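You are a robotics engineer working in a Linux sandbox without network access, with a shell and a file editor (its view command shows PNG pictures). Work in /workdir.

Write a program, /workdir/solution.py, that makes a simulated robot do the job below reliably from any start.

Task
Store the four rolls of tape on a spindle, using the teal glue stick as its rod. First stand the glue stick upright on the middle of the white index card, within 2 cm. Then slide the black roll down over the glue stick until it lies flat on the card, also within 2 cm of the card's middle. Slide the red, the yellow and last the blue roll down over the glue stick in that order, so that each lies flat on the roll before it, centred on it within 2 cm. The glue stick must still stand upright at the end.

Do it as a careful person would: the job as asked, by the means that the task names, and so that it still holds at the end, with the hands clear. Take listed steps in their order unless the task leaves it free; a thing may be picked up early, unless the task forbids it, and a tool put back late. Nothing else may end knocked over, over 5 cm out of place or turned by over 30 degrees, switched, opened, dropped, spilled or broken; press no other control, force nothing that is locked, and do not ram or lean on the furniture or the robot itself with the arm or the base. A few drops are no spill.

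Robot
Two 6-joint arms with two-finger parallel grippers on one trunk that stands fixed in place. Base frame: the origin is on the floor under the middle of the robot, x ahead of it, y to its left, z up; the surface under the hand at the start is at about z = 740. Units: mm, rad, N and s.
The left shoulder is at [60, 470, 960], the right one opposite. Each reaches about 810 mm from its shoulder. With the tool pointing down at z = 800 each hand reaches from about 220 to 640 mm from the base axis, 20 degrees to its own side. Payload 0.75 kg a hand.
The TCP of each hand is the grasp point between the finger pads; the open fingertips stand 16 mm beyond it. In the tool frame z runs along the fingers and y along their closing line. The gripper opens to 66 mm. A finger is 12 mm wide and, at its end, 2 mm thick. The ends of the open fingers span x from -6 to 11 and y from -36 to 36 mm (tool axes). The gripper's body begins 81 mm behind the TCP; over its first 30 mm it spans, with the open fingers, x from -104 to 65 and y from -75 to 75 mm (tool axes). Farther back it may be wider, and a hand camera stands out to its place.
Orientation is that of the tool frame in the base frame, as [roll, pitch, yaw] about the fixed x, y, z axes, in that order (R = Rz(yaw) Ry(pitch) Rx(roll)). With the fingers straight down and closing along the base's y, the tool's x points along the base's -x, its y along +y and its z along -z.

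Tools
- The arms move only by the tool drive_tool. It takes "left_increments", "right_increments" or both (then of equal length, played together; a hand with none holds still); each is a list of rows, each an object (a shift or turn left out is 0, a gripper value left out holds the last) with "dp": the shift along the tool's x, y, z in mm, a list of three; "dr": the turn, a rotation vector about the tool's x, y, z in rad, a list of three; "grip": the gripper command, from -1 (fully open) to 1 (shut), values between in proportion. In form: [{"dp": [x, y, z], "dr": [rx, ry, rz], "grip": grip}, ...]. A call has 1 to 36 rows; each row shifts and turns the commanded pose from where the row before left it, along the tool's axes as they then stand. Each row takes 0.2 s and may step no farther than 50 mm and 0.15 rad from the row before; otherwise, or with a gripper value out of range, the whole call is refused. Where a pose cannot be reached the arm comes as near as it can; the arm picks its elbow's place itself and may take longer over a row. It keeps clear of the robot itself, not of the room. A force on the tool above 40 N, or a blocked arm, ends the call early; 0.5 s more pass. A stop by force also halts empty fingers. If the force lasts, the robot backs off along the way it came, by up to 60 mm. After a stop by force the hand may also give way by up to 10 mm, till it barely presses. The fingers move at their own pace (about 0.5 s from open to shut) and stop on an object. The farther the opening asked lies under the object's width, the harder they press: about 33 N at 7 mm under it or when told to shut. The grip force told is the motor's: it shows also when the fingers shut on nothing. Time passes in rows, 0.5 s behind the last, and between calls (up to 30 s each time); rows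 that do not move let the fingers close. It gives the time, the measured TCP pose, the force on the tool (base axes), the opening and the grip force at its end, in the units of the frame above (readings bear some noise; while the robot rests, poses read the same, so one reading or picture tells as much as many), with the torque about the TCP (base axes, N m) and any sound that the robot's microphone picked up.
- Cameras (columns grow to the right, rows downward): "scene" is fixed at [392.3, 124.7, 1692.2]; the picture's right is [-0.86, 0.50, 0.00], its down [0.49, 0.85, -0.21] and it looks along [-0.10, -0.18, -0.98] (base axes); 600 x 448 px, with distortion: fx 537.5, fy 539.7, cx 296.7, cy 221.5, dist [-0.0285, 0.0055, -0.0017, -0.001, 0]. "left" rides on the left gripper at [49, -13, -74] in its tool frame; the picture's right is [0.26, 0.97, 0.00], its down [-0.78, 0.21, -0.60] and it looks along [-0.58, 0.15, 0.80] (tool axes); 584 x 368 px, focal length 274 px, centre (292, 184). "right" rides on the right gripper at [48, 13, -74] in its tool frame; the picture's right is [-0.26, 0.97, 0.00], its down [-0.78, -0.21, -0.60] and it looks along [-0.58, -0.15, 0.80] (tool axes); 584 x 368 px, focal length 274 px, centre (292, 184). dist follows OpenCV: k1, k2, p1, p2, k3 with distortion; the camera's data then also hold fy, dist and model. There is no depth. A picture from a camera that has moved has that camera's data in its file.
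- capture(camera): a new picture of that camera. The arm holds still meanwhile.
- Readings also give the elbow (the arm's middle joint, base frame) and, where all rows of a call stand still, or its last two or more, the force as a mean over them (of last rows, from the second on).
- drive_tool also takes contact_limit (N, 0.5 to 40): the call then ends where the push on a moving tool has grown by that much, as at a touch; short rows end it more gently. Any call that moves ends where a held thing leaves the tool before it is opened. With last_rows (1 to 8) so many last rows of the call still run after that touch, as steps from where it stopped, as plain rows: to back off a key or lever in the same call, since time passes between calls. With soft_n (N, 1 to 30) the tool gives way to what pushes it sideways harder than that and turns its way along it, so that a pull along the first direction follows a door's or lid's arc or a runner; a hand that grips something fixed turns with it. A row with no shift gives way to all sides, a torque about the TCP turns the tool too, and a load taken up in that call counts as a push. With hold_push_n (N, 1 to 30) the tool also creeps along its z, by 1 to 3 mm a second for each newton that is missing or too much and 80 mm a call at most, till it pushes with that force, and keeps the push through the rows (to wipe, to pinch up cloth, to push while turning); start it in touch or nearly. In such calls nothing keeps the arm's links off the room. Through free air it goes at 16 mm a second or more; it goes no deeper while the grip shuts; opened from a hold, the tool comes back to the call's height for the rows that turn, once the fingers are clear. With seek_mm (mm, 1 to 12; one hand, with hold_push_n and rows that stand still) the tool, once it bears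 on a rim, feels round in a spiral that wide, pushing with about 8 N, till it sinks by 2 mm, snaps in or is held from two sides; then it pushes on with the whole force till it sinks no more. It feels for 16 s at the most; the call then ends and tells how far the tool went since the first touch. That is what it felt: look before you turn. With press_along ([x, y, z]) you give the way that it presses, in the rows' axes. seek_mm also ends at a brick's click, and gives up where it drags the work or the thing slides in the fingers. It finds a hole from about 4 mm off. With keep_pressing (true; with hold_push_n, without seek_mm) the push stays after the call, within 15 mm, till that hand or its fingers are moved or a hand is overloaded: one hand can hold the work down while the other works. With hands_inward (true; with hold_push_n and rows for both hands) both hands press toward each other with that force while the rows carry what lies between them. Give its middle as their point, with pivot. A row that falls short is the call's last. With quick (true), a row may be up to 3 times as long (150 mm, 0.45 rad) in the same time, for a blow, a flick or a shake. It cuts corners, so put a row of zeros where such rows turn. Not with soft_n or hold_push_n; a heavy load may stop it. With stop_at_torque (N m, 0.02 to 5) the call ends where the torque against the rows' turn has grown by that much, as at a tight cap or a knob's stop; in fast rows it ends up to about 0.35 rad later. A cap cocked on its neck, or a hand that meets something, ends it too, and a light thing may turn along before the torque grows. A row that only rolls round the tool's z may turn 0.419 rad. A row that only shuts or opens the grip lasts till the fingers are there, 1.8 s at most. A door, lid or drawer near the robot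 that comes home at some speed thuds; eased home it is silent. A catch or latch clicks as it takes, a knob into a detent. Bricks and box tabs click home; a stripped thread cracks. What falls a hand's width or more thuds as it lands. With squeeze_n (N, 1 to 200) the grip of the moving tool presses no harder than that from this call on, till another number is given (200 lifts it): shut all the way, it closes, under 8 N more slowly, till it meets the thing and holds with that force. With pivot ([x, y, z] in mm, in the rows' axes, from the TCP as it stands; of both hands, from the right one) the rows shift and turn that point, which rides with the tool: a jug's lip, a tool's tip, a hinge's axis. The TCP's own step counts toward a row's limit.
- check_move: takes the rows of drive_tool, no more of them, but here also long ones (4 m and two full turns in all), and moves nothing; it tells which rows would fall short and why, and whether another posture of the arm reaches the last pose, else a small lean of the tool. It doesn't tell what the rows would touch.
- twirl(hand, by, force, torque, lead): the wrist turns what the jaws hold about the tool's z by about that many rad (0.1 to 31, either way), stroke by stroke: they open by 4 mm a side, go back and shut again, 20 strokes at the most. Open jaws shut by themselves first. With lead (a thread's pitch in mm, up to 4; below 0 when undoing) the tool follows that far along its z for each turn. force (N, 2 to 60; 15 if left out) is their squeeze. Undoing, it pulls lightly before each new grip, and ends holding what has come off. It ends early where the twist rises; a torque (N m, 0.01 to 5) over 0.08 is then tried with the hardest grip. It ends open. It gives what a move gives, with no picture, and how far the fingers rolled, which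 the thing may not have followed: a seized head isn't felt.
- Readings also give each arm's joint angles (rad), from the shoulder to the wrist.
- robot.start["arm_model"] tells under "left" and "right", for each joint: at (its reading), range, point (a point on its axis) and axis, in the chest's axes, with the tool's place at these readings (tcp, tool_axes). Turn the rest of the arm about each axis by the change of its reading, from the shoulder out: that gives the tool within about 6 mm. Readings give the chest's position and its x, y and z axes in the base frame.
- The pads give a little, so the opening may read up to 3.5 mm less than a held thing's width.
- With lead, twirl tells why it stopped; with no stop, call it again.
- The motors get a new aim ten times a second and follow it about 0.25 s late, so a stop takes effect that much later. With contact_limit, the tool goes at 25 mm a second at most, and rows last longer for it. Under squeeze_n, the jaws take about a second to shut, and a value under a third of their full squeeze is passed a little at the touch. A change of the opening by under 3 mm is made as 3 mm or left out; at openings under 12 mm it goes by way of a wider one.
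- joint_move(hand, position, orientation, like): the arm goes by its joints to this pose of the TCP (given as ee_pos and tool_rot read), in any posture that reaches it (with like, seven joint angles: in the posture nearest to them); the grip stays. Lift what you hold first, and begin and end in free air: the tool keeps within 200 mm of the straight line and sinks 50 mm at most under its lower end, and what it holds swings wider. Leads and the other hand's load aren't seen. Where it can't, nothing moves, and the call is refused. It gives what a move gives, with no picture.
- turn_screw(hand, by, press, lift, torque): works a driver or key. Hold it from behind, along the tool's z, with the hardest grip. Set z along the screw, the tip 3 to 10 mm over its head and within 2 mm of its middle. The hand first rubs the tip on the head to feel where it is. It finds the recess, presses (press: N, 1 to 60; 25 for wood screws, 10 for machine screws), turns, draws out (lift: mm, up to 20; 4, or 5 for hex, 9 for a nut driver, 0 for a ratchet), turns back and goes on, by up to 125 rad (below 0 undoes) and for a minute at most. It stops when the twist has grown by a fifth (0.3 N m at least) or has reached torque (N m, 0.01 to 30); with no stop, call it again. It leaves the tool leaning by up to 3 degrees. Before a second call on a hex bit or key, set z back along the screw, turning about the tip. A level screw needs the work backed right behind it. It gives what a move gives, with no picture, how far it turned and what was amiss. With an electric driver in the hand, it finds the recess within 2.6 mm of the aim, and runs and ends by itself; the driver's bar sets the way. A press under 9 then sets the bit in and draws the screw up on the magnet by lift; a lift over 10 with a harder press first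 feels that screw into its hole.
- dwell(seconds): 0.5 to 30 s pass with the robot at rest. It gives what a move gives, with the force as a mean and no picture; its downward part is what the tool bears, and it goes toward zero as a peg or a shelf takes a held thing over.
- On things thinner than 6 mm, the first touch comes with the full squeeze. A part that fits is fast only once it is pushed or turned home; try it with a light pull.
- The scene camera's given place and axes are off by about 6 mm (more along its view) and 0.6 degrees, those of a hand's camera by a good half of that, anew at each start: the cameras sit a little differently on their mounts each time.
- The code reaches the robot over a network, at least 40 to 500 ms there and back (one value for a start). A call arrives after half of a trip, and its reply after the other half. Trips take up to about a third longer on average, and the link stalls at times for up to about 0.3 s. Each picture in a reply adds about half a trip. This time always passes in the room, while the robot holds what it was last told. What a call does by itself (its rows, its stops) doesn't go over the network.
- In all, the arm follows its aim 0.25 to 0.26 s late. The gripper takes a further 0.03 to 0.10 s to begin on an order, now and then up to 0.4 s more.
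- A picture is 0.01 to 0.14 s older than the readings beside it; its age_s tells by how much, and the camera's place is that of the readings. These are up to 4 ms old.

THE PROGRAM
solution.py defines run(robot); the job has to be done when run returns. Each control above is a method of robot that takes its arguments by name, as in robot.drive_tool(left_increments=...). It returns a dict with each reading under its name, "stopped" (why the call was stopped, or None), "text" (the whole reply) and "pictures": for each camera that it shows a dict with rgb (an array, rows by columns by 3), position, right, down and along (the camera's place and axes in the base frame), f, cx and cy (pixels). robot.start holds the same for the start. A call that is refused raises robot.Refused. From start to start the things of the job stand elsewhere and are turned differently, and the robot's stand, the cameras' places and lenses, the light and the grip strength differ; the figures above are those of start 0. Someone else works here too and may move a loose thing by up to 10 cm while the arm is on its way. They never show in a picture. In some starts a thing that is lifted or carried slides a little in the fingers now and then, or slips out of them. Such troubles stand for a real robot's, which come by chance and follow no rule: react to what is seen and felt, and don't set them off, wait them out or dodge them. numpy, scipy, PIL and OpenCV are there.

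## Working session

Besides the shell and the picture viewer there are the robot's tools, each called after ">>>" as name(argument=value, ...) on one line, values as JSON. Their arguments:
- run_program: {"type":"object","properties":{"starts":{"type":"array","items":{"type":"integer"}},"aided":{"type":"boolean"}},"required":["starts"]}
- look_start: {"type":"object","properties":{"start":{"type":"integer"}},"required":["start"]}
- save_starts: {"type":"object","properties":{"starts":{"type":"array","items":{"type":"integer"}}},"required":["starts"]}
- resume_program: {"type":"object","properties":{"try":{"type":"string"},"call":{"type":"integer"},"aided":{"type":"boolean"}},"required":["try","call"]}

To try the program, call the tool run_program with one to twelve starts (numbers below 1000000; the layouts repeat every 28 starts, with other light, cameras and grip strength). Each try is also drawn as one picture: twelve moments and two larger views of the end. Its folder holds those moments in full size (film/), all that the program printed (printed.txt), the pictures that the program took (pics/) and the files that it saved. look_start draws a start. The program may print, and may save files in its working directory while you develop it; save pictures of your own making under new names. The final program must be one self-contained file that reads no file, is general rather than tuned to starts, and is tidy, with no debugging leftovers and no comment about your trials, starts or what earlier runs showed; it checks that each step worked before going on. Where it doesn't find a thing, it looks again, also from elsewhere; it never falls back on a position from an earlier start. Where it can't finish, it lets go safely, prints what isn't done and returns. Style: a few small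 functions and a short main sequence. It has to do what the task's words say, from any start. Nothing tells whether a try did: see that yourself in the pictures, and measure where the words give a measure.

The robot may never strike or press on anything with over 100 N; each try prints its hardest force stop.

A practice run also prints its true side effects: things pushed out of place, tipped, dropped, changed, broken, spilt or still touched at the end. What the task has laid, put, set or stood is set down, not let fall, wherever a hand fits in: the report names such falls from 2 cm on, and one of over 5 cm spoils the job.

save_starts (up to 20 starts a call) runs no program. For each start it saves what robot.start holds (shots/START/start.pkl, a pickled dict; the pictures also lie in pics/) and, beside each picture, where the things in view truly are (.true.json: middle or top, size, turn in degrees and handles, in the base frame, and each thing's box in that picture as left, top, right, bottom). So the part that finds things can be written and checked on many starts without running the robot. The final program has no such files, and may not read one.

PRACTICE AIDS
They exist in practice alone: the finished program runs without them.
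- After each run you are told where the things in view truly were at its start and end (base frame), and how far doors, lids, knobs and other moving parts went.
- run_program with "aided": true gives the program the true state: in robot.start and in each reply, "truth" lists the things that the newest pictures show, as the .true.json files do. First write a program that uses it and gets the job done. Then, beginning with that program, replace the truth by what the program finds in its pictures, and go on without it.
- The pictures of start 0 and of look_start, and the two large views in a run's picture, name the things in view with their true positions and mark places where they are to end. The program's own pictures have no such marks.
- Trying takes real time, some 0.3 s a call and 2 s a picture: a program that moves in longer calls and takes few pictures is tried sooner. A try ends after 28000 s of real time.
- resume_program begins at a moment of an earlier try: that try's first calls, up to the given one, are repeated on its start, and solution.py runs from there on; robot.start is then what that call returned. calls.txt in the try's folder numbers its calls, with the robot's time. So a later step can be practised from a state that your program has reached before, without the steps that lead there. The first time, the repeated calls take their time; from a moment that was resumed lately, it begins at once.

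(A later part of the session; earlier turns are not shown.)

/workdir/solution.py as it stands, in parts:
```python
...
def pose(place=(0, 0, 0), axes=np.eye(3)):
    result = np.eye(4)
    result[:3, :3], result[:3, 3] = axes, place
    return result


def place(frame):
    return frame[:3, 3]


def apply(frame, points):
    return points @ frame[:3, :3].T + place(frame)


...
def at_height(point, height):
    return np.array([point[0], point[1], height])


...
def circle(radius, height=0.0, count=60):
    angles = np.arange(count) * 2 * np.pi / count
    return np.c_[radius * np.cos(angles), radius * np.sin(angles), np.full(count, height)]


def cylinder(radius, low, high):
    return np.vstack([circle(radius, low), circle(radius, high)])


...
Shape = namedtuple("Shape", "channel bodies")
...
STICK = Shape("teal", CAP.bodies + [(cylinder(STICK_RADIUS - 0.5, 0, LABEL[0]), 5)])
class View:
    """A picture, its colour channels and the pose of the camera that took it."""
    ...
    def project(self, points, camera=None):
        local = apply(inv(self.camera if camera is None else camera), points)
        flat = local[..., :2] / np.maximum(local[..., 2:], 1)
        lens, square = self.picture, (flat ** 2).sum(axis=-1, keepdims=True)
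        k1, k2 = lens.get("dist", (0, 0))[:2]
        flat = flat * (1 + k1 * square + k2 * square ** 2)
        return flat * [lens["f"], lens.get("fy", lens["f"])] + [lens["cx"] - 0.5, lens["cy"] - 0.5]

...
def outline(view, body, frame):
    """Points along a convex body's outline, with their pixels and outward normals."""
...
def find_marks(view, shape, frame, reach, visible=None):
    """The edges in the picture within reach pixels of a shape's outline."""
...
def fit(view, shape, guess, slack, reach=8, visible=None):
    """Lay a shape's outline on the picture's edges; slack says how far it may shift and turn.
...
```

View /workdir/pics/h.png

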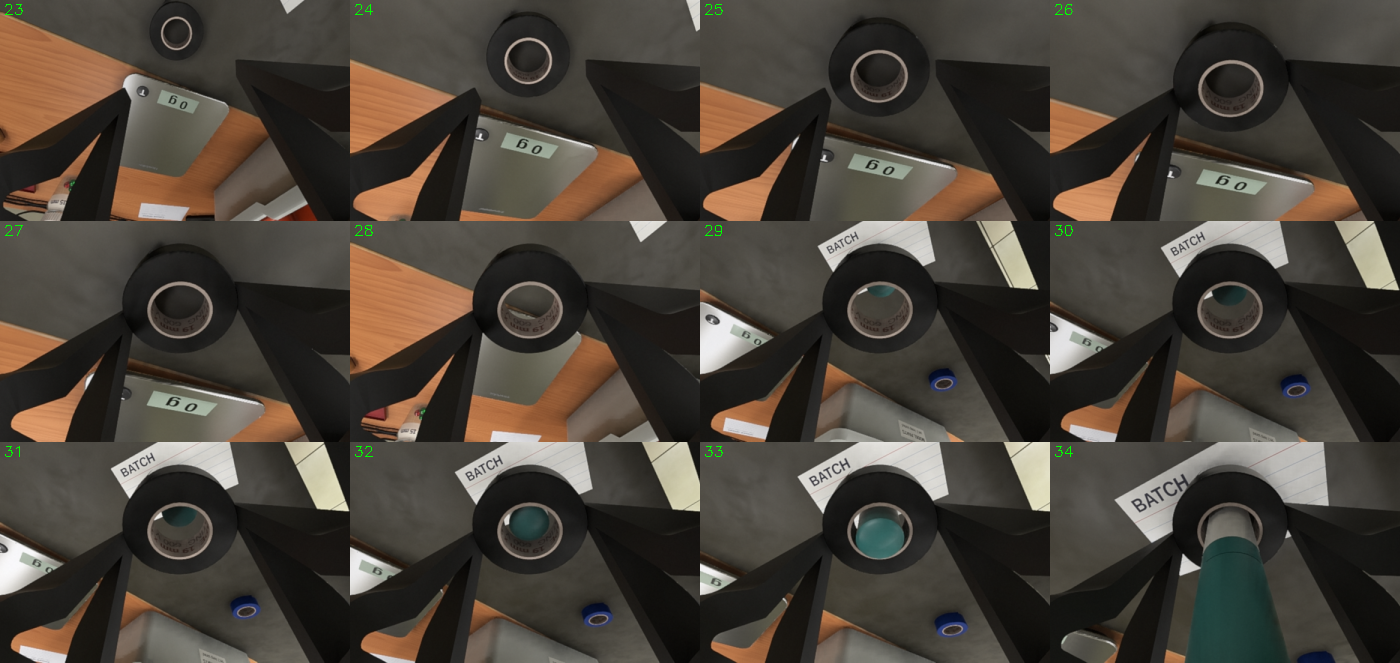

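```bash
cd /workdir && cat > t3.py <<'E'
import pickle,glob,sys,json
from solution import *
np.set_printoptions(precision=2,suppress=True,linewidth=200)
print([ (t['name'],t.get('size'),t.get('centre')) for t in json.load(open(glob.glob('shots/1/pics/*scene*.true.json')[0]))['things'] if 'glue' in t['name']] if 0 else '')
ims=[]
for r in ('007_start1','007_start2','007_start3'):
    L=pickle.load(open(f'runs/{r}/log.pkl','rb'))
    P=[v for k,v in L if k in('look','scene')]
    i0=None;n=0
    for k,v in L:
        if k in('look','scene'): n+=1
        if k=='stick' and i0 is None: i0=n-1; at=v['at']
    for i in range(i0,i0+9):
        v=P[i]; view=View(v['picture'],v['tool']@v['mount'])
        if i<i0+4: g=pose(at)
        elif i<i0+7: g=v['tool']@held
        else: g=last
        s,share=fit(view,STICK,g,[5,5,5,.05,.05,0],8)
        held=inv(v['tool'])@s; last=s
        print(r,i,place(s),np.degrees(s[:2,2]),round(share,2),'held',place(held),np.degrees(held[:2,2]))
        if i in(i0+2,i0+4):
            im=cv2.resize(np.ascontiguousarray(v['picture']['rgb'][...,::-1]),None,fx=3,fy=3,interpolation=cv2.INTER_CUBIC)
            for b,_ in STICK.bodies:
                for p in outline(view,b,s)[1]: cv2.circle(im,tuple(np.round((p+.5)*3-.5).astype(int)),1,(0,0,255),-1)
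            c=int(view.project(apply(s,50*Z))[0]*3)
            ims.append(im[100:900,c-170:c+170])
cv2.imwrite('pics/h.png',np.hstack(ims[:4]))
E
python3 t3.py; python3 -c "
import json,glob
d=json.load(open(glob.glob('/workdir/shots/1/pics/*scene*.true.json')[0]))
print([t for t in (d if isinstance(d,list) else d['things']) if 'glue' in t['name'] or 'tape' in t['name']])"
```

```text
007_start1 13 [433.81  47.66 735.37] [ 0.46 -0.15] 0.6 held [ 16.8    2.36 171.27] [-6.26 -0.13]
007_start1 14 [434.16  47.51 735.91] [ 0.32 -0.24] 0.67 held [ 12.77   1.08 124.01] [-5.99 -0.34]
007_start1 15 [434.71  47.37 735.79] [0.9  0.06] 0.54 held [ 6.97  0.46 69.35] [-6.65  0.03]
007_start1 16 [433.76  46.93 736.75] [-0.46 -0.65] 0.47 held [ 7.89  0.61 67.38] [-5.33 -0.73]
007_start1 17 [432.77  48.37 768.82] [-0.14 -1.42] 0.51 held [ 8.03  0.6  66.68] [-5.19 -0.9 ]
007_start1 18 [308.53 -63.58 779.57] [-0.23 -1.02] 0.5 held [ 7.62  0.83 67.86] [-6.42 -0.32]
007_start1 19 [308.51 -63.41 747.69] [-0.26 -0.84] 0.5 held [ 7.68  0.73 67.8 ] [-6.48 -0.23]
007_start1 20 [307.43 -63.83 738.58] [ 0.2 -0.6] 0.38 held [ 8.23  0.45 69.12] [-6.35 -0.07]
007_start1 21 [308.08 -63.3  735.01] [-0.19 -0.61] 0.52 held [ 15.12   1.56 147.1 ] [-5.74 -0.29]
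007_start2 13 [418.99  46.24 735.98] [ 0.65 -0.36] 0.62 held [ 31.43   2.85 169.17] [-11.97  -0.23]
007_start2 14 [419.82  46.17 735.75] [-0.06 -0.31] 0.67 held [ 24.18   0.61 125.18] [-11.39  -0.33]
007_start2 15 [420.12  46.2  736.3 ] [ 1.71 -0.44] 0.56 held [12.56  0.8  66.4 ] [-13.25  -0.05]
007_start2 16 [420.24  46.04 737.74] [-1.7  -0.66] 0.44 held [12.38  0.93 65.07] [-10.1  -1.3]
007_start2 17 [417.61  48.52 768.63] [-1.05 -1.3 ] 0.48 held [12.36  0.85 64.95] [-10.02  -1.3 ]
007_start2 18 [293.63 -71.75 782.73] [-1.89  0.85] 0.33 held [12.01  0.6  65.01] [-9.65 -1.08]
007_start2 19 [293.17 -72.89 750.08] [-2.02  1.06] 0.42 held [12.39  0.75 64.44] [-9.81 -1.43]
007_start2 20 [292.83 -72.25 760.09] [-1.03  0.98] 0.26 held [ 7.46  1.22 44.31] [-9.77 -0.69]
007_start2 21 [293.66 -73.64 775.76] [-1.7   2.06] 0.38 held [ 17.36   1.99 109.29] [-8.13 -0.91]
007_start3 13 [376.44  51.91 736.25] [0.26 0.22] 0.66 held [ 32.21  -3.3  162.7 ] [-11.38  -0.32]
007_start3 14 [376.09  51.73 735.52] [0.37 0.19] 0.69 held [ 22.91  -0.15 119.18] [-11.41  -0.13]
007_start3 15 [377.07  51.8  735.26] [1.01 1.58] 0.53 held [11.86 -0.54 66.54] [-13.4   -0.31]
007_start3 16 [376.62  51.56 736.49] [-0.4  -1.04] 0.46 held [11.76  0.38 64.29] [-10.55  -0.56]
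007_start3 17 [374.84  48.69 764.34] [0.33 0.03] 0.46 held [11.46  0.44 65.7 ] [-10.87  -0.62]
007_start3 18 [260.32 -94.86 781.95] [ 0.18 -1.1 ] 0.42 held [11.47  0.16 65.78] [-10.93  -0.54]
007_start3 19 [259.88 -95.55 750.24] [1.86 2.18] 0.44 held [11.85  0.06 65.99] [-14.24  -0.52]
007_start3 20 [260.47 -95.99 741.47] [1.86 2.34] 0.42 held [13.36  0.71 64.11] [-14.5   -0.64]
007_start3 21 [260.97 -95.07 737.26] [0.35 0.45] 0.62 held [ 28.37  -0.7  149.09] [-12.18  -0.14]
[{'name': 'glue stick', 'centre': [420.0, 50.0, 781.0], 'size': [25.0, 24.0, 82.0], 'yaw': -90.0, 'tilt': 0, 'foot_top_z': [740.0, 822.0], 'box': [288, 142, 301, 159]}, {'name': 'insulating tape roll', 'centre': [438.0, -159.0, 749.0], 'size': [63.0, 63.0, 19.0], 'yaw': 136.0, 'tilt': 0, 'foot_top_z': [740.0, 759.0], 'box': [372, 172, 405, 204]}, {'name': 'insulating tape roll', 'centre': [415.0, -336.0, 749.0], 'size': [63.0, 63.0, 19.0], 'yaw': -20.0, 'tilt': 0, 'foot_top_z': [740.0, 759.0], 'box': [446, 221, 479, 251]}, {'name': 'insulating tape roll', 'centre': [296.0, -282.0, 749.0], 'size': [56.0, 56.0, 19.0], 'yaw': 110.0, 'tilt': 0, 'foot_top_z': [740.0, 759.0], 'box': [399, 261, 429, 292]}, {'name': 'insulating tape roll', 'centre': [368.0, 213.0, 749.0], 'size': [54.0, 54.0, 19.0], 'yaw': 125.0, 'tilt': 0, 'foot_top_z': [740.0, 759.0], 'box': [203, 125, 229, 154]}, {'name': 'glue stick cap', 'centre': [420.0, 50.0, 820.0], 'size': [25.0, 25.0, 34.0], 'yaw': -90.0, 'tilt': 0, 'foot_top_z': [802.0, 837.0], 'box': [288, 128, 301, 146]}]
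```

View /workdir/pics/h.png

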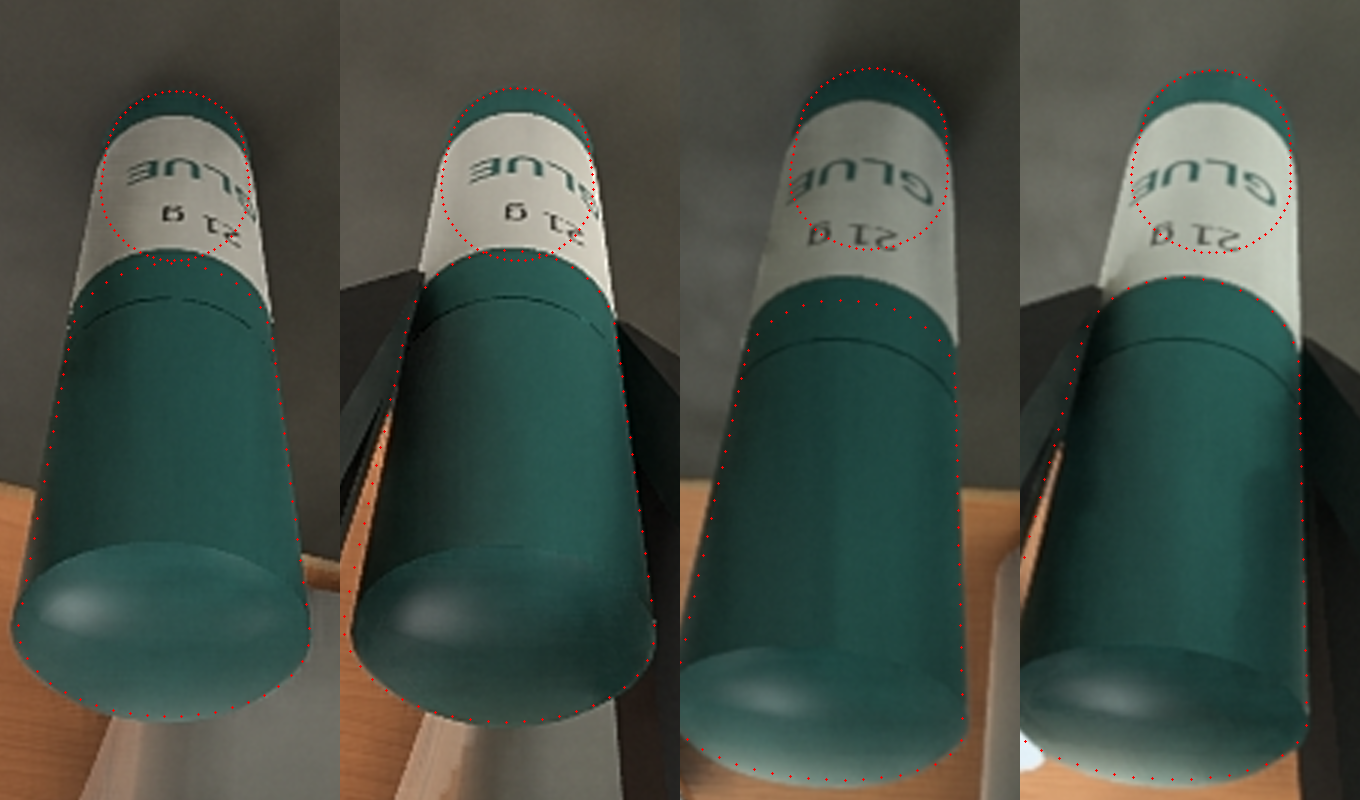

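```bash
cd /workdir && cat > t4.py <<'E'
import pickle,glob,sys,json
from solution import *
np.set_printoptions(precision=2,suppress=True,linewidth=200)
sets=[]
for r in ('006_start1','007_start1','007_start2','007_start3'):
    L=pickle.load(open(f'runs/{r}/log.pkl','rb'))
    P=[v for k,v in L if k in('look','scene')]
    i0=None;n=0
    for k,v in L:
        if k in('look','scene'): n+=1
        if k=='stick' and i0 is None: i0=n-1; at=v['at']
    sets.append(([View(P[i]['picture'],P[i]['tool']@P[i]['mount']) for i in range(i0,i0+3)],at))
for ch,least in (('teal',5),('tealness',.04)):
  def bodies(p): return [np.vstack([circle(p[0],97),circle(12.4,62),circle(p[3],p[1])]), cylinder(p[2],0,12)]
  x=np.r_[11.5,53,12,12.2,np.concatenate([at_height(a,738.5) for _,a in sets])]
  for reach in (8,5,3,3,2):
    M=[]
    for j,(V,_) in enumerate(sets):
        s=pose(x[4+3*j:7+3*j])
        for view in V:
            eye=place(view.camera)-place(s)
            def vis(pts):
                l=pts-place(s); return (((eye-l)[:,:2]*l[:,:2]).sum(1)>-40)|(l[:,2]>96.9)
            for bi,b in enumerate(bodies(x)):
                M.append((j,view,bi,find_marks(view,Shape(ch,[(b,least)]),s,reach,vis)))
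    def err(x):
        e=[]
        for j,view,bi,m in M:
            h=cv2.convexHull(view.project(bodies(x)[bi]+x[4+3*j:7+3*j]).astype(np.float32))
            e+=[cv2.pointPolygonTest(h,(float(a),float(b)),True) for a,b in m.pixels]
        return np.array(e)
    x0=x.copy()
    x=x0+least_squares(lambda d:err(x0+d-10),np.full(len(x),10.),loss='soft_l1',f_scale=.5,diff_step=1e-2).x-10
  print(ch,x[:4],x[4:].reshape(-1,3),np.percentile(abs(err(x)),[50,90]),len(err(x)))
E
python3 t4.py; for r in 2 3; do python3 show.py 007_start$r truth,look,move 0 200| grep -E "calib|roll|cap|stick|plan|grip" | cut -c1-170; done
```

```text
teal [12.08 52.9  12.31 12.35] [[434.02  47.44 737.07]
 [434.48  47.15 736.93]
 [419.84  45.83 737.15]
 [376.75  52.02 736.37]] [0.47 1.13] 1057
tealness [12.17 52.82 12.46 12.36] [[434.14  47.48 736.92]
 [434.62  47.2  736.78]
 [420.07  45.85 737.05]
 [376.86  52.16 736.34]] [0.47 1.15] 1084
23 calib #6 side right n 6 offs [-0.4 0.1 -0.4 2.9 -0.1 -0.1] rest [-1.3 -5.8 0.5 -0.3 -0.1 -0.2] mount [ 53.6 9.5 -81.2] err [0.1 0.3 0.5]
44 calib #12 side left n 6 offs [ 1.2 0.4 -0.5 -1.8 -1.7 -1.2] rest [-5.8 -1.7 -0.1 -0. -0.7 0.2] mount [ 50.3 -11.8 -70.1] err [0.2 0.3 0.5]
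48 plan #12 side left cost 1.8 tilt 0.2 clear 25.32 q0 [ 0.9 0.8 1.2 -0.1 1. 0.7] q1 [1.1 0.9 1. 0. 1.1 0. ]
51 stick #13 at [419.2 45.8 737.4]
60 stick #14 at [419.5 45.8 736. ]
64 grip [419.1 45.6 804. ] F 0.6 w 23.5 t 147.8
82 grip [291.3 -71.6 805. ] F 0.1 w 66.0 t 178.2
85 stick #21 at [290.8 -69.8 737.6]
90 plan #22 side right cost 0.42 tilt 0 clear 100.0 q0 [ 0.6 0.6 1.8 -0.1 0.8 0. ] q1 [ 1.1 0.7 1.6 -0.1 0.9 0. ]
92 roll #23 at [ 413.9 -232.6 740.8] axis [0. 0.4] share 1.0
94 roll #24 at [ 414.1 -233.2 740.5] axis [-0. 0.1] share 1.0
100 roll #25 at [ 414.2 -232.9 740.5] axis [ 0. -0.] share 1.0
105 roll #26 at [ 414.2 -233.3 740.4] axis [0.1 0.1] share 1.0
106 grip [ 416.5 -231.5 764. ] F 1.2 w 61.9 t 221.9
107 roll #27 at [ 414.2 -233.2 740.7] axis [0.1 0. ] share 1.0
109 roll #28 at [ 413. -232.7 861.8] axis [0.7 0.1] share 1.0
119 roll #29 at [290.7 -71.1 862.4] axis [-0. 0.4] share 1.0
119 cap #29 at [289.6 -68.1 737.6] share 1.0 n 19
121 roll #30 at [289.5 -67.6 846.6] axis [0.1 0.1] share 1.0
121 cap #30 at [289.9 -68.5 737.6] share 0.71 n 24
123 roll #31 at [289.7 -68.6 845.3] axis [0.2 0. ] share 1.0
123 cap #31 at [290.1 -68.6 737.5] share 0.72 n 25
126 roll #32 at [290.6 -69.1 827.5] axis [-0.2 0. ] share 0.97
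126 cap #32 at [290.1 -68.6 737.4] share 0.73 n 33
129 roll #33 at [290.6 -68.3 809.9] axis [-0.3 -0.7] share 0.94
129 cap #33 at [290.4 -68.4 737.3] share 0.72 n 43
23 calib #6 side right n 6 offs [ 0.1 0.6 -0. -1.1 -0.4 1.3] rest [ 3.8 3.8 1.9 -0.3 0.5 0.1] mount [ 53.3 12.3 -79.8] err [0.1 0.3 0.5]
44 calib #12 side left n 6 offs [-0.2 0.3 -0.8 1.7 -1.1 -1.4] rest [ 2.4 4.1 -4. -0.3 -0.5 0. ] mount [ 47.5 -14.9 -73.8] err [0.1 0.4 0.6]
48 plan #12 side right cost 1.61 tilt 0.2 clear 24.03 q0 [ 1. 0.9 0.9 0. 1.1 -0. ] q1 [ 1.1 0.4 2. 0. 0.6 -0. ]
51 stick #13 at [376.5 51.9 737.2]
61 stick #14 at [376.1 51.4 736.5]
71 grip [375.8 50.3 801.8] F 1.4 w 23.5 t 167.9
89 grip [261. -96.2 807. ] F -1.5 w 65.6 t 202.0
92 stick #21 at [261. -95. 738.5]
96 plan #22 side right cost 0.57 tilt 0 clear 22.41 q0 [ 0.8 0.6 1.7 0. 0.8 -0.3] q1 [ 1.1 0.6 1.8 0. 0.8 -0. ]
98 roll #23 at [ 360.6 -139.6 739. ] axis [0.4 0.4] share 1.0
103 roll #24 at [ 360.5 -139.2 738.7] axis [0.3 0.3] share 1.0
106 roll #25 at [ 360.5 -139.4 738.7] axis [0.4 0.4] share 1.0
110 roll #26 at [ 360.7 -139.2 738.6] axis [0.3 0.3] share 1.0
111 grip [ 361.9 -137. 760.9] F 2.4 w 60.9 t 244.2
112 roll #27 at [ 361.1 -139. 738.6] axis [0.4 0.3] share 1.0
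114 roll #28 at [ 360.6 -138.9 863.9] axis [0.4 0.3] share 1.0
118 roll #29 at [260.7 -95.4 865.9] axis [0. 0.1] share 0.96
118 cap #29 at [260.8 -94.8 738.5] share 1.0 n 14
121 roll #30 at [261.3 -95.2 846.1] axis [-0. -0.2] share 0.97
121 cap #30 at [260.4 -95.5 738.4] share 0.86 n 22
124 roll #31 at [260.1 -95.9 846.1] axis [0.1 0.1] share 0.99
124 cap #31 at [260.7 -95.1 738.3] share 1.0 n 24
127 roll #32 at [260.7 -94.6 828.3] axis [-0.1 -0.1] share 0.97
127 cap #32 at [261.2 -95.1 738.1] share 0.9 n 31
130 roll #33 at [261.4 -94.9 811.6] axis [0.1 0.1] share 0.97
130 cap #33 at [261. -95.1 738.1] share 0.76 n 41
```

```bash
cd /workdir && sed -i 's/circle(p\[0\],97),circle(12.4,62),circle(p\[3\],p\[1\])\]), cylinder(p\[2\],0,12)/circle(p[0],94.5),circle(p[3],p[1])]), cylinder(p[2],0,12)/; s/l\[:,2\]>96.9/l[:,2]>94.4/' t4.py && python3 t4.py && python3 - <<'E'
import pickle,cv2,numpy as np
L=pickle.load(open('runs/007_start3/log.pkl','rb'))
P=[v for k,v in L if k in('look','scene')]
import sys; sys.path.insert(0,'.')
from solution import *
at=np.array([376.5,52,739.5]); ims=[]
for i in range(13):
    v=P[i]; view=View(v['picture'],v['tool']@v['mount'])
    c=view.project(at+50*Z).astype(int)
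    if 50<c[0]<534 and 55<c[1]<313: ims.append(cv2.resize(v['picture']['rgb'][c[1]-55:c[1]+55,c[0]-50:c[0]+50,::-1].copy(),None,fx=4,fy=4,interpolation=cv2.INTER_CUBIC))
print(len(ims)); ims+= [ims[0]*0]*8
cv2.imwrite('pics/h.png',np.vstack([np.hstack(ims[:4]),np.hstack(ims[4:8])]))
E
```

```text
teal [12.18 50.56 12.68 12.22] [[433.8   47.31 739.66]
 [434.26  47.08 739.51]
 [419.54  45.87 739.71]
 [376.5   51.72 739.  ]] [0.37 1.05] 1089
tealness [12.26 50.52 12.81 12.22] [[433.9   47.33 739.51]
 [434.37  47.12 739.36]
 [419.71  45.89 739.61]
 [376.62  51.85 738.93]] [0.37 1.15] 1107Traceback (most recent call last):
  File "<stdin>", line 8, in <module>
KeyError: 'tool'
```

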